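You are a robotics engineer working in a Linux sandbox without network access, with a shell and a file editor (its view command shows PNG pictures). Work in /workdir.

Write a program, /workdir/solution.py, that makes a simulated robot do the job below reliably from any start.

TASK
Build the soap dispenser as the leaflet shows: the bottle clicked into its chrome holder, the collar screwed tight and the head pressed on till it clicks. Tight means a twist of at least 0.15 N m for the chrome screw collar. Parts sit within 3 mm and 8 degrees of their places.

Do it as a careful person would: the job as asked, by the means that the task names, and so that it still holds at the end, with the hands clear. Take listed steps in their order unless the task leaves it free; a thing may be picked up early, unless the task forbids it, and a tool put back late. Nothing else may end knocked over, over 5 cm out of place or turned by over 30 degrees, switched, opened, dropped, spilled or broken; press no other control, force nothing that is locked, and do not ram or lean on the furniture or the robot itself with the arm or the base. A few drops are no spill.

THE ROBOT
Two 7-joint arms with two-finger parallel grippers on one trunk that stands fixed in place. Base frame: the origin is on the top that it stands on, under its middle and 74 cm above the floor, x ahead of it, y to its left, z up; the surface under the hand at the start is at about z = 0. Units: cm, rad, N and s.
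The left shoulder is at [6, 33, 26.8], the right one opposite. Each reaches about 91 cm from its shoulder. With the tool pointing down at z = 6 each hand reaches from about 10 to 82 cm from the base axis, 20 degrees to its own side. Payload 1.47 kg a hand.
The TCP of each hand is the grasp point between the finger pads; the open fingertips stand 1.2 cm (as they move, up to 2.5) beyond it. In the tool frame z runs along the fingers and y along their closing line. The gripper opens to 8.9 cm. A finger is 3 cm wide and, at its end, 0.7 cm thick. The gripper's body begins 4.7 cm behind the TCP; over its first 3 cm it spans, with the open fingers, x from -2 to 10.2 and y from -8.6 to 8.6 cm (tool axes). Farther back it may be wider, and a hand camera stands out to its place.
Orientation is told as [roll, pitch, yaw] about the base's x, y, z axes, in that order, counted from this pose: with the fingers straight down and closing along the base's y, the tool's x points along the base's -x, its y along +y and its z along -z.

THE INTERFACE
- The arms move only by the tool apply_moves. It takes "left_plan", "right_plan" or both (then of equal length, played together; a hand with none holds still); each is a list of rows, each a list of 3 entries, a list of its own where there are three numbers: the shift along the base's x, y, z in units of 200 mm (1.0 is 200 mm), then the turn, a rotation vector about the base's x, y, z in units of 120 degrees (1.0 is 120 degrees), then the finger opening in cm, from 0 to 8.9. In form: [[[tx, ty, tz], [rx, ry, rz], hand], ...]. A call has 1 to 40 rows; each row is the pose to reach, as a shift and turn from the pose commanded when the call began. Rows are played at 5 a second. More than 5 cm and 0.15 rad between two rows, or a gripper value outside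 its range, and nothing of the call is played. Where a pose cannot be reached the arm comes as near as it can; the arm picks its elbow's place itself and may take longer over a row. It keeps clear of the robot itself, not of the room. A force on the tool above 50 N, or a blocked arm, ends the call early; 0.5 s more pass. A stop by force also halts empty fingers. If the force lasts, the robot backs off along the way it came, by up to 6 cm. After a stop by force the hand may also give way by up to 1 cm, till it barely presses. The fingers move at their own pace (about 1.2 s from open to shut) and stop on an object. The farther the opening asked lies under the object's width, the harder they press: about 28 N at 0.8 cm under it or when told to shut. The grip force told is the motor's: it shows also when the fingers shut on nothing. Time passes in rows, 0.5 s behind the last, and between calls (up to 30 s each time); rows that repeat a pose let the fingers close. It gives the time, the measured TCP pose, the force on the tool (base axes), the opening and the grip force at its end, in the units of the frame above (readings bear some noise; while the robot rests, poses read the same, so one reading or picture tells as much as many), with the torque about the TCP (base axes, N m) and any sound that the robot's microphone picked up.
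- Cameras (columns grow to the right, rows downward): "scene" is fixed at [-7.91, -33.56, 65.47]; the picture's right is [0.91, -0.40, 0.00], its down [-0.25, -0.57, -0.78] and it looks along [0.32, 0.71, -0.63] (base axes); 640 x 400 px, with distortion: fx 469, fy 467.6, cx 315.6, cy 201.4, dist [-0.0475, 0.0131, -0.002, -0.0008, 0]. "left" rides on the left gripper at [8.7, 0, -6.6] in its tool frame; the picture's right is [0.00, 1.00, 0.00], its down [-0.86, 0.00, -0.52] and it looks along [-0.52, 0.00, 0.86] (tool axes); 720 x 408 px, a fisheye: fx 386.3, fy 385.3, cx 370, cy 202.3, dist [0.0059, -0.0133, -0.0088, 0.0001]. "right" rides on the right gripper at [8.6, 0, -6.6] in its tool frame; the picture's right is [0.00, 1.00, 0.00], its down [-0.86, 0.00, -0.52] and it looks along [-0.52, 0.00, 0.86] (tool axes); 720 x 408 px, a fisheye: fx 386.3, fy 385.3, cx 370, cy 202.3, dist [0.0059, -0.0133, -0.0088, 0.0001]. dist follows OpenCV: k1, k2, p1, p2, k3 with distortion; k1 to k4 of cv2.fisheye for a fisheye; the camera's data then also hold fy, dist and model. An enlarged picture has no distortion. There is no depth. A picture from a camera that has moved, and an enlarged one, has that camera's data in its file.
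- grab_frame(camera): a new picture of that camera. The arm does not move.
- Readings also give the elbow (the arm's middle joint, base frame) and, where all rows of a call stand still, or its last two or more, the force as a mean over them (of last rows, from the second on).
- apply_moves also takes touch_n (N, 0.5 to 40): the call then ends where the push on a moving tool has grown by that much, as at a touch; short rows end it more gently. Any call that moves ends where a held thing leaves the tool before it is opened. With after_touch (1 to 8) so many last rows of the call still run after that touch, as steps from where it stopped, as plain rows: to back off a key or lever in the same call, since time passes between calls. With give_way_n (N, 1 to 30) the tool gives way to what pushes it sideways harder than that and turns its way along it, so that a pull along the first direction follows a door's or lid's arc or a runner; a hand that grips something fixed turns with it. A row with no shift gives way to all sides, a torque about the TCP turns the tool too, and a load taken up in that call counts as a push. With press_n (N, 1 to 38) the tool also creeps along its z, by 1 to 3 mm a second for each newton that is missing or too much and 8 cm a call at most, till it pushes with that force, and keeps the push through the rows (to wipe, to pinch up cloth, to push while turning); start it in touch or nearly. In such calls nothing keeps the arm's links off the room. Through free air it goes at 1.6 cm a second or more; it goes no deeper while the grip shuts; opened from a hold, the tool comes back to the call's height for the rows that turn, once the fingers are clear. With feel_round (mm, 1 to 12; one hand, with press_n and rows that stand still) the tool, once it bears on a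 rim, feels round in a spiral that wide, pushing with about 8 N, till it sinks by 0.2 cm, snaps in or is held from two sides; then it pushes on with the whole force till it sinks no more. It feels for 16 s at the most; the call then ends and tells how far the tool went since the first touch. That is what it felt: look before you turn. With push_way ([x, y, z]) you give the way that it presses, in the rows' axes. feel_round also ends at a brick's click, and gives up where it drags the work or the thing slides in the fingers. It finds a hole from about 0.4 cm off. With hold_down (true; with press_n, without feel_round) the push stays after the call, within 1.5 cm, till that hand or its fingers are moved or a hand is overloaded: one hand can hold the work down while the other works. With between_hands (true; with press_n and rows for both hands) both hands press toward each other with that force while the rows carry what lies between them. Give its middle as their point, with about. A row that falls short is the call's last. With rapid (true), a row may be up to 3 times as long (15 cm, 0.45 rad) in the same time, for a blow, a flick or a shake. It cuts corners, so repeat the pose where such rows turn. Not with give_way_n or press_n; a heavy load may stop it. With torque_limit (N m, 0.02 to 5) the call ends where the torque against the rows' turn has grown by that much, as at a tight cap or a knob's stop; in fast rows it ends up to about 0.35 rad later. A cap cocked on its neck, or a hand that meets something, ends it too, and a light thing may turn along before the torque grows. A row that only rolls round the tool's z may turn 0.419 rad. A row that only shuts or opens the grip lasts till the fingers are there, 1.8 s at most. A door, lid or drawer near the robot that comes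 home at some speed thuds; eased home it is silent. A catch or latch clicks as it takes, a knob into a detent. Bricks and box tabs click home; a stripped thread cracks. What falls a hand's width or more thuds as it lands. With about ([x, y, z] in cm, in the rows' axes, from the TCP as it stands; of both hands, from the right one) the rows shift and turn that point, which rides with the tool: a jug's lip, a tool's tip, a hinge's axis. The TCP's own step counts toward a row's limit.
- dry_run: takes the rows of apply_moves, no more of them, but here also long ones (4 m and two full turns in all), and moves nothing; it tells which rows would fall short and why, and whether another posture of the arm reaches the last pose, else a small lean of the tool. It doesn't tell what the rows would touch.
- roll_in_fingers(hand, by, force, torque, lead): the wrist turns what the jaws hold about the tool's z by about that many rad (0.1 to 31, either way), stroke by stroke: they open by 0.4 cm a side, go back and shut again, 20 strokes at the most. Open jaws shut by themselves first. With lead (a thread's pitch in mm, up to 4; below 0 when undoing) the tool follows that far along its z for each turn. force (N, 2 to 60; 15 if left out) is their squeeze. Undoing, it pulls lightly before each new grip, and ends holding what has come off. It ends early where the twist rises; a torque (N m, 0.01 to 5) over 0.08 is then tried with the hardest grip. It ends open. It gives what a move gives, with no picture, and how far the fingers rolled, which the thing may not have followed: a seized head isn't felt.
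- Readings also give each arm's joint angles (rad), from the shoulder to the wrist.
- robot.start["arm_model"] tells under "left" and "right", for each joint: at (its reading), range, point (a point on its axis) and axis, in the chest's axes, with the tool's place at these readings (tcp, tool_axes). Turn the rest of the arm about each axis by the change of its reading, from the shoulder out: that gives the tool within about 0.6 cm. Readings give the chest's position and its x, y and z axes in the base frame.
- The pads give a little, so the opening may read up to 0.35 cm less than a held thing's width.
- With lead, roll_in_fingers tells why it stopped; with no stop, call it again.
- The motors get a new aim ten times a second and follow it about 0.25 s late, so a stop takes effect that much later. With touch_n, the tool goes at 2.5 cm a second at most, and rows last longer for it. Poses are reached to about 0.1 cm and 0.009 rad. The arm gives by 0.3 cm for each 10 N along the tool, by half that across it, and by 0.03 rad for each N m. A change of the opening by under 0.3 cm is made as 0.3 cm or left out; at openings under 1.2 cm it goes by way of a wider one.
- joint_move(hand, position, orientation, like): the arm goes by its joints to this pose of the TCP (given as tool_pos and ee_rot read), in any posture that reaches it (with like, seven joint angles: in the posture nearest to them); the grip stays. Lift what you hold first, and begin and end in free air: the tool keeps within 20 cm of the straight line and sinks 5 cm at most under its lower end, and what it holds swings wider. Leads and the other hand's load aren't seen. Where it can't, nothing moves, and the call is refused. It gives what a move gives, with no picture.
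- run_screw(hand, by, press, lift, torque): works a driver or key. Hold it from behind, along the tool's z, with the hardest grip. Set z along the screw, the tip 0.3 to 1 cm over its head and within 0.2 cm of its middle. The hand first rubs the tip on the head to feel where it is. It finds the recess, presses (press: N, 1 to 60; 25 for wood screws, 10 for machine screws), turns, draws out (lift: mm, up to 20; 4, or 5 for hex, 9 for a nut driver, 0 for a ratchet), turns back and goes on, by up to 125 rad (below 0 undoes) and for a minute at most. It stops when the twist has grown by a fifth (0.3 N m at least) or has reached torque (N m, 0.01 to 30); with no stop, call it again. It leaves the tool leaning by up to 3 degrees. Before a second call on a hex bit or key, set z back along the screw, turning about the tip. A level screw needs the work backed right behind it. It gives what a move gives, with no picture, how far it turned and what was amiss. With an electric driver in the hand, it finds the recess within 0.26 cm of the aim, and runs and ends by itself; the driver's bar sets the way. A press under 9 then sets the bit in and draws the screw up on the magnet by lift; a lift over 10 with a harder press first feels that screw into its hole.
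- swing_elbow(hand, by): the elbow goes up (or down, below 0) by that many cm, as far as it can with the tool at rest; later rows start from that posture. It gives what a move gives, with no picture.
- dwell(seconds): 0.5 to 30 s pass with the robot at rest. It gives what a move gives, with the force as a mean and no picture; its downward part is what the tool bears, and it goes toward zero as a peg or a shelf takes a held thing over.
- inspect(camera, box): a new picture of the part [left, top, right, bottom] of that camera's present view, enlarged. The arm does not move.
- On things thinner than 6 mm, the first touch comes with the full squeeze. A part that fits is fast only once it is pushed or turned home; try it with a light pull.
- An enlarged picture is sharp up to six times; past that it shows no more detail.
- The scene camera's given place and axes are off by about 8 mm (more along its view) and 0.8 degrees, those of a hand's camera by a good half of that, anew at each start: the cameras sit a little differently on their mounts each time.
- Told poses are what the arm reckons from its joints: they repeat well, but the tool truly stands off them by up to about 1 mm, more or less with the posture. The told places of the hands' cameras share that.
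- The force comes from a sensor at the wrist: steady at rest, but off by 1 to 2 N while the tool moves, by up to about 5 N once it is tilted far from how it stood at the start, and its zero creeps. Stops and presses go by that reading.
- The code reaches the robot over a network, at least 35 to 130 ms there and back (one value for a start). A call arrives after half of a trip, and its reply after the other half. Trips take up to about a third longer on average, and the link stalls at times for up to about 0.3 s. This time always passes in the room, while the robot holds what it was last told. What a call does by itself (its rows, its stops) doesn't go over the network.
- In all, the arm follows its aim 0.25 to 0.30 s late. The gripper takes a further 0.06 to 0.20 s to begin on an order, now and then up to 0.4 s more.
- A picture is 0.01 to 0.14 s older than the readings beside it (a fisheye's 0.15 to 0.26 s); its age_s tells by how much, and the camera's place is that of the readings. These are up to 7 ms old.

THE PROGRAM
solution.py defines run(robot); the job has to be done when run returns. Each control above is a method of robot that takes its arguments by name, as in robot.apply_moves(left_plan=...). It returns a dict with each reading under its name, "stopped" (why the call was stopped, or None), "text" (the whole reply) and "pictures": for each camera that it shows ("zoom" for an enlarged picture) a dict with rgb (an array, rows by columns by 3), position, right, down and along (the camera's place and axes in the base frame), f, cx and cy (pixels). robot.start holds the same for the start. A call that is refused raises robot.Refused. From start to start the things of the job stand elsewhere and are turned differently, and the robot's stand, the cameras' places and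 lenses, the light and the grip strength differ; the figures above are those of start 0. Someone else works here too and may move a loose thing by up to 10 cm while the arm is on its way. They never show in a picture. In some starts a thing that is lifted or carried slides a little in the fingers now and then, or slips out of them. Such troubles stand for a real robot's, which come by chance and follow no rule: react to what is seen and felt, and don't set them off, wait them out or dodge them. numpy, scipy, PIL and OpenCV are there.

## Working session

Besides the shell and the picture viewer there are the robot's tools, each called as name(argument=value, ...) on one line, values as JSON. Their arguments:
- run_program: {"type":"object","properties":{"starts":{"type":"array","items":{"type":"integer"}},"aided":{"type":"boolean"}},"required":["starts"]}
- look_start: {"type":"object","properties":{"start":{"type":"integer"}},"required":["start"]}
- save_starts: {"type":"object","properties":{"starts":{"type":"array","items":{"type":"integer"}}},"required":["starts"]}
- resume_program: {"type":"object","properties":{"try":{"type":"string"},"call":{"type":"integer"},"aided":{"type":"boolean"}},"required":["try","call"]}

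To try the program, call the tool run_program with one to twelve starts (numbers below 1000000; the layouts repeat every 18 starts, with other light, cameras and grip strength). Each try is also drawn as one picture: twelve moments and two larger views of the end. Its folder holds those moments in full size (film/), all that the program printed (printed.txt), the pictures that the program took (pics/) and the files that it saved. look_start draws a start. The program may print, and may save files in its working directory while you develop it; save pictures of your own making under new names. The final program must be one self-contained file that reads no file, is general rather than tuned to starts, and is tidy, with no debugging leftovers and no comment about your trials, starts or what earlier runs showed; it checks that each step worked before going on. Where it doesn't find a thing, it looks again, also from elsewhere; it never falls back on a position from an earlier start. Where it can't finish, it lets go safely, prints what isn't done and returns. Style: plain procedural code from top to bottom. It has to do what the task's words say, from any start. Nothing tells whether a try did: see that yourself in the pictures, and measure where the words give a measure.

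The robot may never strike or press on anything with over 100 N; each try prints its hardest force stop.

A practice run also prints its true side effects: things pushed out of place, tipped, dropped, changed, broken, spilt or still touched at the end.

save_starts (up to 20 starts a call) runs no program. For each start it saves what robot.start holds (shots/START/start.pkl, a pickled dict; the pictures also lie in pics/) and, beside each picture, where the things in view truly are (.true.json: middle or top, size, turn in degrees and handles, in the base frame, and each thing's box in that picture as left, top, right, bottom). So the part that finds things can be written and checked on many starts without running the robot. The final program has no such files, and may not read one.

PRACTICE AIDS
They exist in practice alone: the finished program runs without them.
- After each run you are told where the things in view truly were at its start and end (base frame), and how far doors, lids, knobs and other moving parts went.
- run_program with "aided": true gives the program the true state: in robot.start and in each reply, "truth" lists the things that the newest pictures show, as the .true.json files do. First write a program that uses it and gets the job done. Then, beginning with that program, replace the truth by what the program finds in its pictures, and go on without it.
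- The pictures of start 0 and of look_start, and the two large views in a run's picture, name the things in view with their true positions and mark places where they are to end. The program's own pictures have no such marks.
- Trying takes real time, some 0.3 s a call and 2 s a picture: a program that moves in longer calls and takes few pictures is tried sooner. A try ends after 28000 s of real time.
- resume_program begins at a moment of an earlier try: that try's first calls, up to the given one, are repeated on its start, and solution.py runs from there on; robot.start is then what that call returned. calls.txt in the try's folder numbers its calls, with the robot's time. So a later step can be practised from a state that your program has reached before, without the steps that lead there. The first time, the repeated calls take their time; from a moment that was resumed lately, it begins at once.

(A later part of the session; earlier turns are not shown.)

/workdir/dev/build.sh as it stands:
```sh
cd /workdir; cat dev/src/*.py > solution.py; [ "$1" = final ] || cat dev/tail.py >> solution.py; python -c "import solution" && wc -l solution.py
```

```bash
cd /workdir && cat dev/src/h_handle.py
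```

```text
# ---------------------------------------------------------------- close looks

def size_of(name):
    return length(SHAPES[name]["points"] - SHAPES[name]["height"] / 2 * UP).max()


def look_past_hand(hand, point=None, half=0.0):
    """A picture in which all is marked that the hand and its load hide."""
    picture = cover_hand(look(hand, point, half))
    if held:
        cover(picture, put(inverse(mounts[hand]) @ held["pose"], SHAPES[held["name"]]["faces"]), 15)
    return picture


def is_clear(hand, path):
    """Whether the tool can follow these poses from where it is."""
    angles, reached = solve(hand, path, np.tile(joints(hand), (len(path), 1)))
    gaps = robot_gaps(hand, angles, state[hand + "_opening"], obstacles(hand), load_points(hand))
    return reached.all() and gaps.min() > min(0.5, 0.9 * gaps[0]) and in_reach(hand, path[-1], True)


def close_pictures(hand, name):
    """Two pictures of a thing: from here, and after a level step to where the camera is most nearly over it."""
    pictures, middle = [look_past_hand(hand)], middle_of(name, places[name])
    steps = np.mgrid[-12:13:2, -12:13:2, 0:1].reshape(3, -1).T
    cameras = shifted(tool(hand), steps) @ mounts[hand]
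    merit = (matches(pictures[0], SHAPES[name], inverse(cameras) @ places[name], 1)[1]
             + 2 * unit(cameras[:, :3, 3] - middle)[:, 2] - 0.02 * abs(length(steps) - 6))
    for step in steps[np.argsort(-merit)[:40:2]]:
        if is_clear(hand, shifted(tool(hand), np.linspace(STILL, step, 6))):
            glide(hand, shifted(tool(hand), step))
            break
    pictures.append(look_past_hand(hand, middle, size_of(name) + 2))
    for other in set(places) - {name, held.get("name")}:
        cover_thing(pictures, other)
    return pictures


def find_near(name, pictures):
    """Seeks a loose part where it was last seen, then farther round, and notes its place."""
    spot, usual = middle_of(name, places[name]), max(USUAL_SCORE[name], 0.4)
    found = [polished(name, places[name], pictures, 0.3, 0.1)]
    for reach, needed in ((3.5, 0.8), (13, 0.6)):
        if name in taken or name not in ON_BOARD:
            found.append(best_guess(name, pictures, spot[:2] - reach, spot[:2] + reach, 1.5))
        score, pose = max(found, key=lambda guess: guess[0])
        if score > needed * usual:
            places[name] = pose
            return
    refute(name, "is not where it was seen")


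def refit_neighbours(name, pictures):
    for other in neighbours(name):
        places[other] = fit(other, places[other], pictures, [0.2, 0.2, 0, 0, 0, 0.04])


def neighbours(name):
    """The loose parts within 4 cm of this one, the nearest first."""
    points = {other: put(places[other], SHAPES[other]["skin"]) for other in loose_parts()}
    gaps = {other: cdist(points[other], points[name]).min() for other in points if other != name}
    return [other for other in sorted(gaps, key=gaps.get) if gaps[other] < 4]


def loose_parts():
    return [name for name in PARTS if name in places and name not in built]


def refute(name, why):
    refuted.append((name, middle_of(name, places[name])))
    lose(name, why)


def lose(name, why):
    """Forgets the part's place, so that it is sought anew."""
    held.clear()
    taken.add(name)
    del places[name]
    raise RuntimeError(f"the {name} {why}")


# ---------------------------------------------------------------- taking and setting down

# part -> the tilts, in degrees, at which it may be set down, the best first; from a slant it falls upright
SET_DOWN = {"bottle": (90, 0), "seal": (0, 55), "chamber": (83,), "ball": (0,), "spring": (0, 90), "piston": (94,),
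            "collar": (0, 30, 90), "head": (0, 74)}


def glide(hand, pose, step=2.0, **options):
    """A straight move that nothing should stop."""
    stopped = move(hand, pose, step, **options)
    if stopped and not held and "left the tool" in stopped:
        stopped = move(hand, pose, step, **options)
    feel_load()
    if stopped:
        raise RuntimeError(stopped)


def feel_load():
    """Notices when the held part is no longer in the fingers. Over the dispenser it may have fallen into place."""
    if held and (state[held["hand"] + "_gripper_force"] < 4 or state[held["hand"] + "_opening"] < held["width"] - 0.4):
        name, places[held["name"]] = held["name"], tool(held["hand"]) @ held["pose"]
        if not on_dispenser(name):
            lose(name, "has slipped out of the fingers")
        held.clear()
        places[name] = in_dispenser(HEIGHTS[name][1])
        raise RuntimeError(f"the {name} has slipped out over the dispenser")


def on_dispenser(name):
    """Whether the part is the next to go in, and was last seen upright over the holder."""
    return (name == PARTS[len(built)] and name in taken and name in places and tilt(places[name]) < 0.5
            and length((middle_of(name, places[name]) - places["holder"][:3, 3])[:2]) < 1.5)


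def back_off():
    """Returns a hand that is among the things to where it came from."""
    if state["way back"]:
        hand, pose = state["way back"]
        state["way back"] = None
        glide(hand, pose, 1.0)


def park_both():
    back_off()
    for hand in SIDE:
        park(hand)


def nearest_to(pose, poses):
    return poses[abs(poses - pose)[:, :3, :3].sum((1, 2)).argmin()]


def close_in(name, plan):
    """Goes to the planned grasp by way of a close look; tells whether the part lies as the plan has it."""
    hand, opening = plan["hand"], plan["width"] + 1
    grip(hand, opening)
    if not travel(hand, shifted(plan["pose"], plan["way"]), plan["posture"]):
        return False
    pictures = close_pictures(hand, name)
    find_near(name, pictures)
    refit_neighbours(name, pictures)
    pose = nearest_to(plan["pose"], equal_poses(name, places[name]) @ inverse(plan["grasp"]))
    change, path = abs(pose - plan["pose"]), shifted(pose, np.linspace(STILL, plan["way"], 12))
    if change[:3, 3].max() > 1.5 or change[:3, :3].max() > 0.2 or hand_gaps(path, opening, obstacles(hand, name)).min() < 0.04:
        return False
    state["way back"] = hand, path[-1]
    glide(hand, path[-1])
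    for k in (3, 1, 0):
        if move(hand, path[k], 0.4, touch_n=5) and move(hand, path[k], 0.1, touch_n=4):
            break
    if length((tool(hand) - pose)[:3, 3]) > 0.3:
        raise RuntimeError(f"the hand met something on its way to the {name}")
    picture = look_past_hand(hand, middle_of(name, places[name]), size_of(name) + 1)
    return likeness(name, places[name][None], [picture], 0.15)[0] > 0.3 * USUAL_SCORE[name]


def pick_up(name, goals, free):
    """Lifts the part in a grasp that serves one of the goals; tells whether there is such a grasp."""
    for _ in range(6):
        park_both()
        plan = plan_grasp(name, goals, free)
        if not plan:
            return False
        if close_in(name, plan):
            break
    else:
        raise RuntimeError(f"the {name} does not lie as it seemed to")
    hand, width = plan["hand"], plan["width"]
    pose = nearest_to(plan["grasp"], inverse(tool(hand)) @ equal_poses(name, places[name]))
    grip(hand, max(width - SQUEEZE[name], 0.2))
    if abs(state[hand + "_opening"] - width + 0.05) > 0.25 or state[hand + "_gripper_force"] < 4:
        grip(hand, width + 1.0)
        refute(name, "is not between the fingers")
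    held.update(hand=hand, name=name, width=width, pose=shifted(pose, -middle_of(name, pose) * Y))
    taken.add(name)
    note_load()
    start = tool(hand)
    for shift in plan["out"][[0, 6]]:
        if shift.any() and move(hand, shifted(start, shift), 0.4, touch_n=10):
            feel_load()
            move(hand, start, 0.4, touch_n=10)
            let_go()
            raise RuntimeError(f"the {name} is caught on something")
    state["way back"] = hand, shifted(start, plan["out"][-1])
    back_off()
    return True


def load_picture():
    hand, name = held["hand"], held["name"]
    return cover_hand(look(hand, middle_of(name, tool(hand) @ held["pose"]), size_of(name) + 1.5))


def note_load():
    """Notes how the part lies in the fingers, and as the shape "load" those of its edges that show there."""
    hand, name = held["hand"], held["name"]
    picture = load_picture()
    pose = fit(name, tool(hand) @ held["pose"], [picture], [0.05, 0.05, 0.01, 0, 0, 0.02], 0.12)
    held["pose"], pose = inverse(tool(hand)) @ pose, to_camera(picture) @ pose
    points, normal, offset, weight = edge_offsets(picture, SHAPES[name], pose, 0.15)
    points[:, :2] += unit(normal) * (offset / length(normal) * points[:, 2] / picture["f"])[:, None]
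    plain = weight >= min(0.6, np.median(weight))
    points, tangents = put(inverse(pose), points[plain]), unit(normal[plain] @ [Y, -X]) @ pose[:3, :3]
    rays = points - inverse(pose)[:3, 3]
    SHAPES["load"] = dict(SHAPES[name], faces=np.zeros((0, 4, 3)), normals=np.zeros((0, 3)), points=points,
                          tangents=tangents, one=-rays, other=rays, sharp=True, sketches={})


def measure_load():
    """Finds how the part lies in the fingers now: it may have slid or swung between the pads."""
    name, before, axes = held["name"], held["pose"], tool(held["hand"])
    pictures, stiffness = [load_picture()], 50 if name in ("bottle", "ball") else 10

    def rate(tries, slack):
        slide = length(middle_of(name, tries) - middle_of(name, before))
        swing = length((tries - before)[:, :3, 2])
        return likeness("load", axes @ tries, pictures, slack) - 0.1 * np.sqrt(slide + stiffness * swing)

    changes = np.mgrid[-1.5:1.55:0.1, 0:1, -0.8:1.55:0.1, 0:1, -0.35:0.36:0.05, 0:1].reshape(6, -1).T
    tries = nudged(before, changes, SHAPES[name]["height"] / 2)
    spread = [0.1, 0.03, 0.1, 0, 0.1 / stiffness, 0]
    tries = np.array([before] + [inverse(axes) @ fit("load", axes @ pose, pictures, spread, 0.08, axes)
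                                 for pose in tries[np.argsort(-rate(tries, 0.08))[:16:2]]])
    held["pose"] = tries[rate(tries, 0.025).argmax()]
    if likeness("load", axes @ held["pose"][None], pictures, 0.025)[0] < 0.18:
        find_swung_load(pictures)


def find_swung_load(pictures):
    """Seeks the held part by its whole shape, wherever it may have swung about the pads."""
    name, axes = held["name"], tool(held["hand"])
    pivot = put(inverse(held["pose"]), (fingertip(held["width"]) - 1) * UP[None])[0, 2]
    changes = np.mgrid[-2:2.1:0.2, 0:1, -1:2.1:0.2, 0:1, -1.6:1.61:0.08, 0:1].reshape(6, -1).T
    tries = axes @ nudged(held["pose"], changes, pivot)
    pose = fit(name, tries[likeness(name, tries, pictures, 0.2).argmax()], pictures, [0.2, 0.03, 0.2, 0, 0.1, 0], 0.2, axes)
    swung, unswung = likeness(name, np.array([pose, axes @ held["pose"]]), pictures, 0.06)
    if swung > unswung + 0.1:
        held["pose"] = inverse(axes) @ pose
        note_load()


def carry(goals):
    """Brings the held part over the handiest of the goals and gives that one; None if none can be reached."""
    hand, name = held["hand"], held["name"]
    for _ in range(3):
        measure_load()
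        _, pose, posture = landing(hand, name, held["width"] + 1, held["pose"], goals, obstacles(hand))
        if pose is None:
            break
        if travel(hand, shifted(pose, hover(name) * UP), posture):
            state["way back"] = hand, tool(hand)
            return pose @ held["pose"]
    return None


def let_go():
    hand, width = held["hand"], held["width"]
    places[held["name"]] = tool(hand) @ held["pose"]
    held.clear()
    grip(hand, width + 0.5)
    grip(hand, width + 1)


def set_down():
    """Puts the held part on an open stretch of the table: as it should rest, or else as it hangs in the fingers."""
    hand, name = held["hand"], held["name"]
    lowest = max(load_points(hand)[:, 2].max(), fingertip(held["width"]) + 0.2)
    rests = [resting(name, degrees) for degrees in SET_DOWN[name]] + [frame(lowest * UP, FINGERS_DOWN) @ held["pose"]]
    for rest in rests:
        goal = carry(free_places(name, rest))
        if goal is not None:
            break
    else:
        raise RuntimeError(f"there is no room to set the {name} down")
    measure_load()
    pose = goal @ inverse(held["pose"])
    glide(hand, shifted(pose, 3 * UP))
    move(hand, shifted(pose, -0.1 * UP), 0.15, touch_n=3)
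    feel_load()
    let_go()
    back_off()


def set_aside(name):
    """Moves a part to an open stretch of the table; tells whether a hand could get at it."""
    for degrees in SET_DOWN[name]:
        if pick_up(name, free_places(name, resting(name, degrees)), -9 if degrees else 0.2):
            set_down()
            return True
    return False


def blocks_holder(name):
    points = put(inverse(places["holder"]) @ places[name], SHAPES[name]["skin"])
    return abs(points[:, :2]).max(1).min() < 3.2


def gets_hemmed_in(name):
    """Whether a part lies so near the holder that it could not be taken any more when its turn comes."""
    now = dict(places)
    if length((middle_of(name, places[name]) - places["holder"][:3, 3])[:2]) > 14:
        return False
    places.update({earlier: in_dispenser(HEIGHTS[earlier][2]) for earlier in PARTS[:PARTS.index(name)]})
    plan = plan_grasp(name, entry_poses(name), FREE_END[name])
    places.clear()
    places.update(now)
    return not plan


def clear_holder():
    """Sets aside the parts that lie in the holder, and those that the bottle would hem in."""
    for name in loose_parts():
        if name != "bottle" and blocks_holder(name) and not set_aside(name):
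            study(name)
            if not set_aside(name):
                raise RuntimeError(f"no hand can get the {name} out of the holder")
    for name in loose_parts():
        park_both()
        if name != "bottle" and name not in ON_BOARD and gets_hemmed_in(name):
            set_aside(name)


def fetch(name):
    """Takes up the part so that it can go in. What hinders that, or the part itself, is put elsewhere first."""
    for k in range(8):
        if pick_up(name, entry_poses(name), FREE_END[name]):
            return
        if k % 2 == 0:
            study(name)
        elif not any(set_aside(other) for other in [name] + neighbours(name)):
            break
    raise RuntimeError(f"no hand can get at the {name}")


def study(name):
    """Takes a nearer look at a loose part."""
    spot = middle_of(name, places[name])
    hand = with_either_hand(spot, lambda hand: view_from(hand, spot, 28, (0, 0.3, 0.6)))
    pictures = close_pictures(hand, name)
    find_near(name, pictures)
    refit_neighbours(name, pictures)


def with_either_hand(spot, action):
    """Does the action with the hand that has the spot in easier reach, or else the other; gives the hand."""
    first, second = sorted(SIDE, key=lambda hand: abs(length(spot[:2] - [6, 33 * SIDE[hand]]) - 38))
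    try:
        action(first)
        return first
    except RuntimeError:
        action(second)
        return second
```

```bash
cd /workdir && cat dev/src/i_steps.py; cat dev/tail.py
```

```text
# ---------------------------------------------------------------- putting a part in

# part -> the thing that it is aimed at, the hardest push on it in the fingers, and how much too high it may be let go
ENTRIES = {"bottle": ("holder", 8, 1.5), "seal": ("bottle", 3, 0.3), "chamber": ("seal", 4, 0.3),
           "ball": ("chamber", 3, 0.3), "spring": ("chamber", 3, 0.3), "piston": ("chamber", 20, 0.3),
           "collar": ("chamber", 4, 0.3), "head": ("piston", 3, 0.0)}


def height_of(hand):
    return tool(hand)[2, 3]


def tips_at(hand):
    return height_of(hand) - fingertip(openings[hand])


def press(hand, force, depth, done=bool):
    """Pushes down step by step till done(), or up to that force or depth, then eases off.

    The arm yields sideways under the load. Each step makes up for that, so that nothing is levered,
    and gives way only to a clear push from the side, as that of a chamfer.
    """
    start, zero = tool(hand)[:3, 3], state[hand + "_force"] * LEVEL
    sent = gone = aside = STILL
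    for _ in range(60):
        push = state[hand + "_force"] - zero
        if done() or push[2] > force or gone[2] < -depth:
            break
        aside = aside + unit(push * LEVEL) * np.clip(0.04 * (length(push[:2]) - 0.8 - 0.08 * push[2]), 0, 0.1)
        step = (aside + 0.015 * push - gone).clip(-0.15, 0.15) * LEVEL - min(0.2, force / 40) * UP
        if play(hand, step, STILL, 1):
            return
        sent, gone = sent + step, tool(hand)[:3, 3] - start
    play(hand, gone - sent, STILL, 5)


def top_of(name):
    return put(places[name], SHAPES[name]["height"] * UP[None])[0]


def seek(name, pictures, spread):
    """The score and pose of the thing, within that spread of where it was last seen."""
    def rate(tries, slack):
        return likeness(name, tries, pictures, slack)

    spread, height = np.array(spread), SHAPES[name]["height"] / 2
    tries = nudged(places[name], random.normal(size=(3000, 6)) * spread, height)
    pose = climb(rate, tries[rate(tries, 0.2).argmax()], spread / 3, 0.2, height)
    pose = fit(name, pose, pictures, spread, 0.1)
    return likeness(name, pose[None], pictures, 0.08)[0], pose


def aim(hand, name):
    """The point on the table under the top of a built-in thing, as this hand sees it from where it is."""
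    start, lean_by = tool(hand), 0.025 * (name == "piston")
    spread = [0.2, 0.2, 0.05 * (name == "holder"), lean_by, lean_by, 0.01 * (name == "holder")]
    score, pose = seek(name, close_pictures(hand, name), spread)
    if score > 0.12:
        places[name] = shifted(pose, (places[name] - pose)[2, 3] * UP)
    glide(hand, start)
    return top_of(name) * LEVEL


def lower(goal, meets):
    """Lowers the held part to its goal, feeling round wherever it is stopped; tells whether it got there.

    Meets: the height of the part at which it may first touch.
    The head sinks only a little on the rod before it is pressed, so its rim is set on the rod first, to compare.
    """
    hand, name = held["hand"], held["name"]
    pose, (_, force, leeway) = goal @ inverse(held["pose"]), ENTRIES[name]
    enough = pose[2, 3] + leeway
    offsets = [0.1 * np.sqrt(k) * turn((2.4 * k + state["t"]) * UP) @ X for k in range(8 if force < 10 else 3)]
    if name == "head":
        offsets.insert(0, 0.65 * unit(pose[:3, 1] * LEVEL))
    for gap in (1.5, 0.5):
        move(hand, shifted(pose, offsets[0] + (meets + gap - goal[2, 3]) * UP), 0.4, touch_n=4)
    for k, offset in enumerate(offsets):
        if k:
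            move(hand, shifted(tool(hand), 0.6 * UP))
            move(hand, shifted(pose, offset + (height_of(hand) - 0.2 - pose[2, 3]) * UP), touch_n=4)
        move(hand, shifted(pose, offset), 0.1, touch_n=2.5)
        if height_of(hand) > enough:
            press(hand, force, height_of(hand) - enough)
        feel_load()
        if name == "head" and k == 0:
            enough = height_of(hand) - 0.09
        elif height_of(hand) < enough + 0.01:
            return True
    return False


def leave_in(hand, name):
    """Sees that the part will stay when it is let go, and lets it go."""
    if name in ("piston", "head"):
        press(hand, 13, 0.3)
    if name == "chamber":
        path = shifted(tool(hand), np.outer(np.arange(0, 4.6, 0.2), -UP))
        roomy = np.cumprod(hand_gaps(path, held["width"], obstacles(hand)) > 0.25)
        move(hand, path[max(roomy.sum() - 1, 0)], 0.1, touch_n=2.5)
    let_go()
    if name == "chamber":
        grip(hand, 4.6)
        grip(hand, 7.5)
    back_off()


def put_in(name):
    """Brings the held part into the dispenser and lets it go there. The collar is threaded over the rod first."""
    hand = held["hand"]
    for _ in range(4):
        goal = carry(entry_poses(name))
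        if goal is None:
            break
        spot = aim(hand, ENTRIES[name][0])
        goal = frame(spot + HEIGHTS[name][1] * UP, nearest_to(goal, entry_poses(name))[:3, :3])
        stages = [(goal, HEIGHTS[name][0])]
        if name == "collar":
            stages = [(frame(aim(hand, "piston") + 14.2 * UP, goal[:3, :3]), 15.3), (goal, 12.6)]
        measure_load()
        if length((tool(hand) @ held["pose"] - goal)[:3, 2]) < 0.3:
            above = shifted(goal @ inverse(held["pose"]), hover(name) * UP)
            state["way back"] = hand, above
            if all(lower(*stage) for stage in stages):
                return leave_in(hand, name)
        back_off()
    raise RuntimeError(f"the {name} does not go in as it is held")


# ---------------------------------------------------------------- making each part fast

def stand_over(height, opening):
    """Brings a hand, fingers down, to 4 cm over that height of the dispenser; gives the hand."""
    poses = in_dispenser(height + 6.5) @ yawed(np.arange(24) * np.pi / 12) @ frame(axes=FINGERS_DOWN)

    def go(hand):
        park(other_than(hand))
        grip(hand, opening)
        go_to_any(hand, poses, descent=height - 7)
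        state["way back"] = hand, tool(hand)

    return with_either_hand(poses[0, :3, 3], go)


def see_on_dispenser(hand, name):
    """Finds the part about where it was let go, or at a second look farther off, and notes its place."""
    for spread in ([0.15, 0.15, 0.3, 0.03, 0.03, 0.05], [0.3, 0.3, 2.0, 0.12, 0.12, 0.15]):
        score, pose = seek(name, close_pictures(hand, name), spread)
        if score > 0.45 * max(USUAL_SCORE[name], 0.4):
            places[name] = pose
            return
    lose(name, "is not on the dispenser")


def come_down(hand, spot, height):
    """Sets the tool straight over a spot and lowers it till the fingertips are at that height."""
    pose = tool(hand)
    pose[:3, :3] = turn(np.cross(pose[:3, 2], -UP)) @ pose[:3, :3]
    pose[:2, 3] = spot[:2]
    glide(hand, pose)
    state["way back"] = hand, pose
    for gap in (1.0, 0.4, 0):
        move(hand, shifted(pose, (height + gap + fingertip(openings[hand]) - pose[2, 3]) * UP), 0.5, touch_n=4)
    if tips_at(hand) > height + 1.2:
        raise RuntimeError(f"the {hand} hand cannot come down on the dispenser")


def press_on(hand, spot, height, force, done=bool):
    """Presses the fingertips on what stands at about that height; gives the height that it has afterwards."""
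    come_down(hand, spot, height + 0.4)
    move(hand, shifted(tool(hand), -1.2 * UP), 0.1, touch_n=3)
    press(hand, force, 1.6, done)
    top = tips_at(hand)
    back_off()
    return top


def clicks():
    """How many of the snap fits hold, by what has been heard."""
    return state["sounds"].count("snap") - state["sounds"].count("pop")


def click_bottle():
    hand = stand_over(12, 2.6)
    see_on_dispenser(hand, "bottle")
    top = press_on(hand, places["holder"][:3, 3], 12.2, 40, clicks)
    return clicks() > 0 and abs(top - 11.9) < 0.3


def click_bottle_again():
    """Presses on what the bottle bears by now, with a finger on either side of the rod."""
    height = 13.3 if on_dispenser("collar") or "collar" in built else 12.7
    press_on(stand_over(20, 2.6), places["holder"][:3, 3], height, 40, clicks)
    state["sounds"] = ["snap"]


def seat_seal():
    hand = stand_over(12.7, 2.0)
    see_on_dispenser(hand, "seal")
    return abs(press_on(hand, places["seal"][:3, 3], 12.8, 40, lambda: tips_at(hand) < 12.25) - 12.15) < 0.25


def seat_chamber():
    places["chamber"] = in_dispenser(HEIGHTS["chamber"][2])
    hand = stand_over(16, 2.0)
    see_on_dispenser(hand, "chamber")
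    top = press_on(hand, top_of("chamber"), max(top_of("chamber")[2], 12.6), 10)
    return abs(top - 12.5) < 0.25 and "chamber" in bore_shows()


def bore_shows():
    """Which of chamber, ball and spring are at home, seen from straight above: the ball glints, the coil shines."""
    spot = in_dispenser(12.5)[:3, 3]
    hand = with_either_hand(spot, lambda hand: view_from(hand, spot, 19))
    grip(hand, 8.9)
    picture = look(hand, spot, 2)
    score, pose = seek("chamber", [picture], [0.15, 0.15, 0, 0, 0, 0])
    ball = fit("ball", frame([*middle_of("chamber", pose)[:2], HEIGHTS["ball"][2]]), [picture], [0.1] * 3 + [0] * 3, 0.1)
    rings = loft([(radius, 2.9) for radius in np.arange(0, 0.95, 0.02)], 48, to_camera(picture) @ ball)
    shade = np.log(cv2.remap(picture["rgb"], np.float32(pixels(picture, rings)), None, cv2.INTER_LINEAR).mean(2) + 30)
    glint = min(1, shade[:20].max() - np.median(shade[:20]))
    coil = np.median((shade[27:-4] - np.maximum(shade[23:-8], shade[31:])).max(0))
    signs = score > 0.33, likeness("ball", ball[None], [picture], 0.05)[0] + 0.3 * glint > 0.62, coil > 0.2
    return ("chamber", "ball", "spring")[:np.cumprod(signs).sum()]


def seat_ball():
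    if not any("ball" in bore_shows() for _ in range(2)):
        lose("ball", "is not in the chamber")
    return True


def seat_spring():
    """A spring that has caught in the chamber's mouth is tapped down."""
    if "spring" in bore_shows():
        return True
    hand = stand_over(15, 0.0)
    see_on_dispenser(hand, "spring")
    press_on(hand, top_of("spring"), top_of("spring")[2], 5)
    return "spring" in bore_shows()


def seat_piston():
    hand = stand_over(17.4, 0.0)
    see_on_dispenser(hand, "piston")
    return abs(places["piston"][2, 3] - HEIGHTS["piston"][2]) < 0.3


def roll(hand, angle, **options):
    return play(hand, STILL, angle * UP, 1 + int(abs(angle) / (0.2 if options else 0.35)), **options)


def screw_collar():
    """Turns the collar on, stroke by stroke, till it takes well over the twist that counts as tight."""
    hand = stand_over(17.4, 5.6)
    see_on_dispenser(hand, "collar")
    come_down(hand, middle_of("collar", places["collar"]), 11.5)
    middle = tool(hand)
    rolled = middle @ yawed(np.linspace(0, -1.5, 7))
    back = max(k for k in range(7) if k == 0 or is_clear(hand, rolled[:k + 1]))
    on = max(k for k in range(7) if k == 0 or is_clear(hand, middle @ yawed(np.linspace(0, 0.25 * k, k + 1))))
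    stroke, twist = 0.25 * (back + on), 0.0
    for _ in range(int(25 / max(stroke, 0.5))):
        start = rolled[back].copy()
        roll(hand, turn_vector((middle @ inverse(tool(hand)))[:3, :3])[2] + 0.25 * back)
        move(hand, start)
        zero = state[hand + "_moment"][2]
        grip(hand, 3.7)
        if roll(hand, -stroke, press_n=4, give_way_n=1, torque_limit=0.1):
            for _ in range(14):
                roll(hand, -0.02)
                twist = state[hand + "_moment"][2] - zero
                if twist > 0.25:
                    break
        grip(hand, 5.6)
        if twist > 0.25:
            break
    roll(hand, turn_vector((middle @ inverse(tool(hand)))[:3, :3])[2])
    back_off()
    places["collar"] = in_dispenser(HEIGHTS["collar"][2])
    see_on_dispenser(hand, "collar")
    return twist > 0.25 and places["collar"][2, 3] < HEIGHTS["collar"][2] + 0.3


def click_head():
    hand = stand_over(20, 0.0)
    see_on_dispenser(hand, "head")
    top = put(places["head"], SHAPES["head"]["height"] * UP[None])[0]
    if tilt(places["head"]) > 0.2 or length((top - places["holder"][:3, 3])[:2]) > 0.8:
        return False
    top = press_on(hand, top, top[2], 40, lambda: clicks() > 1 and tips_at(hand) < 19.3)
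    return clicks() > 1 and abs(top - 19.07) < 0.25


FINISH = {"bottle": click_bottle, "seal": seat_seal, "chamber": seat_chamber, "ball": seat_ball,
          "spring": seat_spring, "piston": seat_piston, "collar": screw_collar, "head": click_head}


def build_in(name):
    """Puts the part in and makes it fast. One that will not go home is taken out and put in afresh."""
    if built and not clicks():
        click_bottle_again()
    if not on_dispenser(name) or state["mishaps"] % 4 == 3:
        if name not in places:
            survey()
        if name not in places:
            raise RuntimeError(f"the {name} is not in sight")
        if not built:
            clear_holder()
        fetch(name)
        put_in(name)
    if not FINISH[name]():
        raise RuntimeError(f"the {name} is not home")
    places[name] = in_dispenser(HEIGHTS[name][2])
    built.append(name)
    shunned.clear()
    state["mishaps"] = 0


# ---------------------------------------------------------------- the job

def begin(robot):
    state.update(robot.start, robot=robot, lenses=robot.start["pictures"], sounds=[], bags=np.zeros((0, 4)),
                 room=np.array([[-50, -60], [75, 70]]), mishaps=0)
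    state["way back"] = None
    state["parked"] = {hand: postures(hand, parking(hand)[None])[0][0] for hand in SIDE}
    places["stand"] = EYE
    for hand in SIDE:
        mounts[hand], openings[hand] = CAMERA_MOUNT, 8.9
        trail.append((hand, joints(hand)))


def raise_hands():
    for hand in SIDE:
        move(hand, shifted(tool(hand), max(0, 42 - height_of(hand)) * UP), touch_n=15)
    for hand in sorted(SIDE, key=lambda hand: -SIDE[hand] * tool(hand)[1, 3]):
        park(hand)


def tidy_up():
    """After a mishap: draws the hand back and puts down what it still holds."""
    feel_load()
    back_off()
    if held:
        set_down()


def next_step():
    tidy_up()
    if "holder" not in places:
        raise_hands()
    build_in(PARTS[len(built)])


def let_go_here():
    """Lowers a part that is still held till it touches, and lets it go."""
    if held:
        hand = held["hand"]
        state["way back"] = hand, tool(hand)
        move(hand, shifted(tool(hand), -height_of(hand) * UP), touch_n=3)
        let_go()
        back_off()


def attempt(step):
    try:
        step()
        return True
    except (RuntimeError, state["robot"].Refused) as trouble:
        print("Mishap:", trouble)
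        return False


def run(robot):
    begin(robot)
    while len(built) < len(PARTS) and state["mishaps"] < 10:
        if not attempt(next_step):
            shunned.append(trail[-1])
            state["mishaps"] += 1
    for step in (tidy_up, let_go_here, park_both):
        attempt(step)
    print("Not done: " + ", ".join(PARTS[len(built):]) if len(built) < len(PARTS) else "The dispenser is built.")


# ---- development logging
import pickle, sys, time, traceback
np.set_printoptions(precision=2, suppress=True, linewidth=250)
_log = open("log.txt", "w")
_d = dict(n=0, shots=[], truth={}, t0=time.time())
def say(*a):
    print(f"[{_d['n']}]", *a, file=_log, flush=True)
def _who():
    return [f.name for f in traceback.extract_stack() if f.filename.endswith("solution.py") and not f.name.startswith(("_", "<"))]
def _centre(name, pose):
    p = SHAPES[name]["points"]
    return put(pose, ((p.max(0) + p.min(0)) / 2)[None])[0]
def _vs(name, pose):
    t = _d["truth"].get(name)
    s = f"{name} at {_centre(name, pose)} tilt {np.degrees(tilt(pose)):.1f}"
    return s + (f" | TRUE {t['centre']} tilt {t['tilt']} yaw {t['yaw']} (call {t['n']}) err {_centre(name, pose) - t['centre']}" if t else "")
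class _Robot:
    def __init__(self, robot):
        self.r, self.start, self.Refused = robot, robot.start, robot.Refused
    def __getattr__(self, control):
        def _f(**k):
            _d["n"] += 1
            try:
                r = getattr(self.r, control)(**k)
            except self.Refused as e:
                say("  REFUSED", control, str(e)[:200]); raise
            if control == "dry_run":
                if "every row is in reach" not in r["text"]: say("  . dry", r["text"][:260].replace("\n", " "))
                return r
            for t in r.get("truth") or ():
                nm = t["name"].split()[-1]; old = _d["truth"].get(nm)
                if old and nm in PARTS + ("board",) and nm not in taken and length(np.subtract(old["centre"], t["centre"])) > 0.25:
                    say("MOVED", nm, old["centre"], "->", t["centre"], "since call", old["n"])
                _d["truth"][nm] = dict(t, n=_d["n"])
            if control != "inspect":
                h = k.get("hand") or ("left" if "left_plan" in k else "right")
                opts = {a: b for a, b in k.items() if a in ("touch_n", "press_n", "torque_limit")}
                say("  .", "/".join(_who()[-4:-1]), h[0], r[h + "_tool_pos"], "F", r[h + "_force"], "Mz", r[h + "_moment"][2], "o", r[h + "_opening"],
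                    r[h + "_gripper_force"], opts or "", (r["stopped"] or "")[:75].replace("the force on the tool changed by as much", "TOUCH"), "HEARD " + r["heard"] if r.get("heard") else "")
            return r
        return _f
def _wrap(name, after):
    f = globals()[name]
    def _g(*a, **k):
        t = time.process_time()
        r = f(*a, **k)
        s = after(r, *a)
        if s: say(name, s, f"({time.process_time() - t:.0f}s)")
        return r
    globals()[name] = _g
def _shot(p, hand, *a):
    _d["shots"].append(dict(n=_d["n"], who=_who(), png=cv2.imencode(".jpg", p["rgb"], [cv2.IMWRITE_JPEG_QUALITY, 98, cv2.IMWRITE_JPEG_SAMPLING_FACTOR, cv2.IMWRITE_JPEG_SAMPLING_FACTOR_444])[1], f=p["f"], cx=float(p["centre"][0] + .5), cy=float(p["centre"][1] + .5), hand=hand,
                            tool=p["tool"], opening=p["opening"], places=dict(places), held=dict(held), mounts=dict(mounts), built=list(built), truth=dict(_d["truth"]),
                            taken=set(taken), openings=dict(openings), load=SHAPES.get("load"), refuted=list(refuted), state={k: (list(v) if k == "sounds" else v) for k, v in state.items() if k not in ("robot", "pictures", "lenses", "text")}))
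_wrap("look", _shot)
_wrap("fit_mount", lambda r, h, p: f"{h} {r:.2f}")
_wrap("survey", lambda r: "".join("\n      " + _vs(n, places[n]) for n in places if n != "stand") + f"\n      bags {len(state['bags'])}")
_wrap("plan_grasp", lambda p, n, g, f: f"{n} goalz {g[0, 2, 3]:.1f} " + (f"{p['hand']} pitch {np.degrees(np.arctan2(p['grasp'][0, 2], -p['grasp'][2, 2])):.0f} width {p['width']} merit {p['merit']:.2f} at {p['pose'][:3, 3]} way {p['way']}" if p else "NONE"))
_wrap("find_near", lambda r, n, P: f"score {likeness(n, places[n][None], P, 0.08)[0]:.2f} " + _vs(n, places[n]))
_wrap("close_in", lambda r, n, p: f"{n} {r} last score {_d.get('last')}")
_wrap("likeness", lambda r, *a: _d.update(last=r[:2].round(2)))
_wrap("measure_load", lambda r: f"scores {_d.get('last')} in tool {middle_of(held['name'], held['pose'])} " + _vs(held["name"], tool(held["hand"]) @ held["pose"]))
_wrap("note_load", lambda r: f"in tool {middle_of(held['name'], held['pose'])} " + _vs(held["name"], tool(held["hand"]) @ held["pose"]))
_wrap("aim", lambda r, h, n: f"score {_d.get('last')} spot {r} " + _vs(n, places[n]))
_wrap("see_on_dispenser", lambda r, h, n: f"score {_d.get('last')} " + _vs(n, places[n]))
_wrap("bore_shows", lambda r: f"{r} {_d.get('last')}")
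_wrap("find_swung_load", lambda r, P: f"{_d.get('last')}")
_wrap("lower", lambda r, *g: f"{held['name']} {r} bottom {(tool(held['hand']) @ held['pose'])[:3, 3]}")
_wrap("press_on", lambda r, *a: f"top {r:.2f} sounds {state['sounds']}")
_wrap("build_in", lambda r, n: f"===== {n} DONE t={state['t']} real={time.time() - _d['t0']:.0f} sounds {state['sounds']}")
_run, _print = run, print
def print(*a, **k):
    if "file" not in k: say("PRINT", *a)
    _print(*a, **k)
def run(robot):
    try:
        _run(_Robot(robot))
    except BaseException:
        say(traceback.format_exc()); raise
    finally:
        say("END cpu", round(time.process_time()), "real", round(time.time() - _d["t0"]))
        pickle.dump(_d["shots"], open("shots.pkl", "wb"))
```

```bash
cd /workdir && cat dev/lab.py; cat tools/lg.sh; cat tools/res.py; ls runs | tail -12; ls /tmp/*.py /tmp/*.sh | head -50
```

```text
import glob,pickle,time,sys,os,json
for f in sorted(glob.glob('/workdir/dev/src/*.py')): exec(compile(open(f).read(),f,'exec'))
np.set_printoptions(precision=3,suppress=True,linewidth=200)
M0=frame([8.65,0,-6.62],turn([-0.4252,-0.4252,1.5277]))
def topic(s):
    h=s['hand'];st=s['state']
    p=prepared(s,h,frame(st[h+'_tool_pos'],Rotation.from_euler('xyz',st[h+'_ee_rot']).as_matrix()@FINGERS_DOWN),st[h+'_opening']);p['tag']=s['tag'];return p
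def draw(pic,items,size=400,crop=True,pad=.6):
    U=[]
    for shape,T in items:
        P=edge_offsets(pic,shape,to_camera(pic)@T,.1)[0];U.append(pixels(pic,P))
    uv=np.vstack(U)
    c,r=((uv.max(0)+uv.min(0))/2,(uv.max(0)-uv.min(0)).max()*pad) if crop and len(uv) else (np.array([360,360]),360)
    k=size/2/r
    im=cv2.warpAffine(pic['rgb'][:,:,::-1],np.array([[k,0,size/2-k*c[0]],[0,k,size/2-k*c[1]]]),(size,size),flags=cv2.INTER_CUBIC)
    for p in (uv-c)*k+size/2: cv2.circle(im,tuple(np.round(p*16).astype(int)),8,(0,0,255),-1,cv2.LINE_AA,4)
    return im
def tile(ims,cols,out='/workdir/pics/m.png'):
    ims=list(ims)+[np.zeros_like(ims[0])]*(-len(ims)%cols)
    cv2.imwrite(out,np.vstack([np.hstack(ims[i:i+cols]) for i in range(0,len(ims),cols)]))
def layout(n):
    d=glob.glob(f'/workdir/runs/02[89]_start{n}')[0];S=pickle.load(open(d+'/shots.pkl','rb'));T={}
    for s in S:
        for t in s['state']['truth']: T[t['name'].split()[-1]+('L' if 'bag' in t['name'] and t['centre'][1]>0 else '')]=t
    return S,T,pickle.load(open(d+'/start.pkl','rb'))
def fingercal(pics):
    h=pics[0]['hand'];sh=[finger_shape(p['opening']) for p in pics]
    f=lambda x:[(p,s,inverse(nudged(M0,x))) for p,s in zip(pics,sh)]
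    x=adjust(f,[.5]*3+[.01]*3,[1.2,1.2,.9,.9,.6,.6,.4,.4,.3,.2,.2,.1,.1,.05,.05,.03,.03]);mounts[h]=nudged(M0,x)
    q=[]
    for p,s,T in f(x):
        o,w=edge_offsets(p,s,T,.06)[2:];q.append(np.mean(w*(abs(o)<.55)))
    return x,np.array(q)
def truecal(P,T):
    h=P[0]['hand'];F=[P[1]]+P[-2:];fit_mount(h,F);m=mounts[h];items=[]
    for nm in ('seal','collar'):
        T0=frame([*T[nm]['centre'][:2],0])
        for p in P[:3]:
            p=dict(p,depth=p['depth'].copy());cover_hand(p)
            if matches(p,SHAPES[nm],to_camera(p)@T0[None],.2)[1][0]>.95:
                T1=climb(lambda a,b:likeness(nm,a,[p],b),T0,[.3,.3,0,0,0,0],.5)
                T1=fit(nm,T1,[p],[1,1,0,0,0,0]);c=to_camera(p);a,b=(c@T1)[:3,3],(c@T0)[:3,3];items.append(np.cross(unit(a),unit(b)))
    if not items: return 0
    w=m[:3,:3]@(np.mean(items,0)*[1,1,0])*1.25
    piv=frame([1,0,1.5]);m=piv@frame(axes=turn(w))@inverse(piv)@m
    mounts[h]=m
    return len(items)
def load(n,cal='true'):
    S,T,st=layout(n)
    for t in st['truth']:
        if 'leaflet' in t['name']: T['leaflet']=t
    P=[topic(s) for s in S if s['tag']=='survey']
    if cal=='true': mounts.update(pickle.load(open('/workdir/dev/mounts.pkl','rb'))[n])
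    else:
        for h in SIDE:
            Q=[s for s in S if s['hand']==h and s['tag']!='wide'];fit_mount(h,[topic(s) for s in [Q[1]]+Q[-2:]])
    for p in P: cover_hand(p)
    return P,T,st
def err(nm,pose,T):
    if nm not in T: return pose[:2,3].round(1)
    sh=SHAPES[nm]['points'];c=put(pose,((sh.max(0)+sh.min(0))/2)[None])[0]
    return round(float(length(c-T[nm]['centre'])),2)
def scene(n,upto=None):
    st=pickle.load(open(glob.glob(f'/workdir/runs/02[89]_start{n}')[0]+'/start.pkl','rb'));state.update(st)
    pl,state['bags'],state['room']=pickle.load(open(f'/workdir/dev/pl/{n}.pkl','rb'));places.clear();places.update(pl)
    state['parked']={h:postures(h,parking(h)[None])[0][0] for h in SIDE}
    for h in SIDE: state[h+'_joint angles']=state['parked'][h]
    for nm in PARTS[:PARTS.index(upto)] if upto else (): places[nm]=in_dispenser(HEIGHTS[nm][2])
def topmap(n=None,size=480,extra=()):
    im=np.full((size,size,3),255,np.uint8);c=places['holder'][:2,3];k=size/76
    uv=lambda P:np.c_[size/2-(P[:,1]-c[1])*k,size/2-(P[:,0]-c[0])*k].astype(int)
    col=dict(holder=(0,0,0),bottle=(200,200,0),seal=(255,0,0),chamber=(0,0,255),ball=(0,0,0),spring=(255,0,255),piston=(0,160,0),collar=(120,120,120),head=(0,140,255),board=(100,170,220),leaflet=(200,200,200),stand=(90,60,60))
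    for nm in sorted(places,key=lambda a:a in PARTS):
        for p in uv(put(places[nm],SHAPES[nm]['skin'])): cv2.circle(im,tuple(p.tolist()),0,col[nm],-1)
    for p in uv(state['bags']): cv2.circle(im,tuple(p.tolist()),3,(0,80,160),-1)
    for P in extra:
        for p in uv(P): cv2.circle(im,tuple(p.tolist()),1,(0,200,0),-1)
    cv2.putText(im,str(n),(5,20),0,.7,(0,0,0),2);cv2.rectangle(im,(0,0),(size-1,size-1),(0,0,0));return im
_runs={}
def shots(run):
    if run not in _runs:
        if len(_runs)>3: _runs.clear()
        _runs[run]=pickle.load(open(f'/workdir/runs/{run}/shots.pkl','rb'))
    return _runs[run]
def restore(s):
    for g,k in ((places,'places'),(held,'held'),(mounts,'mounts'),(state,'state'),(taken,'taken'),(openings,'openings')): g.clear();g.update(s[k])
    built[:]=s['built']
def pic_of(s):
    return prepared(dict(rgb=cv2.imdecode(s['png'],1),f=s['f'],cx=s['cx'],cy=s['cy']),s['hand'],s['tool'],s['opening'])
def shot(run,n):
    s=[s for s in shots(run) if s['n']<=n][-1];restore(s);return s,pic_of(s)
def close2(run,n,name):
    S=[s for s in shots(run) if s['n']<=n][-2:];restore(S[-1]);P=[]
    for s in S:
        p=cover_hand(pic_of(s))
        if held: cover(p, put(inverse(mounts[s['hand']]) @ held["pose"], SHAPES[held["name"]]["faces"]), 15)
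        P.append(p)
    for other in set(places)-{name,held.get('name')}: cover_thing(P,other)
    return S[-1],P
def true_lying(name,t,deg,P):
    p=shifted(yawed(np.arange(360)*DEGREE)@resting(name,deg),np.array(t['centre'])*LEVEL);return p[likeness(name,p,P,.2).argmax()]
# lg.sh run [from to] : summary lines, or all lines in a call range
f=$(ls -d /workdir/runs/*$1 | tail -1)/log.txt
if [ -z "$3" ]; then grep -v '\]   \.' $f | grep -v '^      ' | awk -F'[][]' -v a=${2:-0} '$2>=a' | sed -E 's/ at \[[^]]*\] tilt/ tilt/; s/ \(call [0-9]+\)//; s/ \([0-9]s\)//; s/  +/ /g' | cut -c1-190
else awk -F'[][]' -v a=$2 -v b=$3 '$2>=a && $2<=b' $f | sed -E 's/\/play//; s/  +/ /g; s/stopped in row ([0-9]+) \([a-z]+ hand\)/@\1/' | cut -c1-${4:-170}; fi
# res.py RUN CALL [codefile]: solution.py that restores the knowledge of that moment, runs the code, then (unless it returns True) the job
import sys,pickle,base64,zlib,subprocess,textwrap
run,n=sys.argv[1],int(sys.argv[2])
s=[s for s in pickle.load(open(f'/workdir/runs/{run}/shots.pkl','rb')) if s['n']<=n][-1];s=dict(s);s.pop('png',None)
print('state of call',s['n'],s['who'],s['built'],s['held'].get('name'))
subprocess.run(['bash','/workdir/dev/build.sh'])
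code=open(sys.argv[3]).read() if len(sys.argv)>3 else 'pass'
open('/workdir/solution.py','a').write(f'''
import base64, zlib
_begin = begin
def _first():
{textwrap.indent(code,"    ")}
class _Stop(BaseException): pass
def begin(robot):
    s = pickle.loads(zlib.decompress(base64.b64decode("{base64.b64encode(zlib.compress(pickle.dumps(s))).decode()}")))
    now = dict(robot.start)
    robot.start = dict(s["state"], pictures={{h: dict(f=386.3, cx=370, cy=202.3) for h in SIDE}})
    _begin(robot)
    state.update(s["state"]); state.update(now)
    for g, k in ((places, "places"), (held, "held"), (mounts, "mounts"), (taken, "taken"), (openings, "openings")): g.update(s[k])
    built[:] = s["built"]; _d.update(n={n}, truth=s["truth"])
    if s.get("load"): SHAPES["load"] = s["load"]
    if _first(): raise _Stop()
_run2 = run
def run(robot):
    try: _run2(robot)
    except _Stop: pass
''')
034_start7
034_start9
035_start12
036_start0
036_start2
036_start4
036_start6
037_start6
038_start1
038_start11
038_start4
038_start8
/tmp/a1.py
/tmp/b1.py
/tmp/b2.py
/tmp/both.sh
/tmp/c.py
/tmp/c1.py
/tmp/cal.py
/tmp/cal2.py
/tmp/e.py
/tmp/e1.py
/tmp/e2.py
/tmp/e3.py
/tmp/e4.py
/tmp/e5.py
/tmp/p1.py
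/tmp/p2.py
/tmp/p3.py
/tmp/p4.py
/tmp/p5.py
/tmp/s1.py
/tmp/s2.py
/tmp/s3.py
/tmp/t.py
/tmp/t2.py
/tmp/t5.py
/tmp/v.py
```

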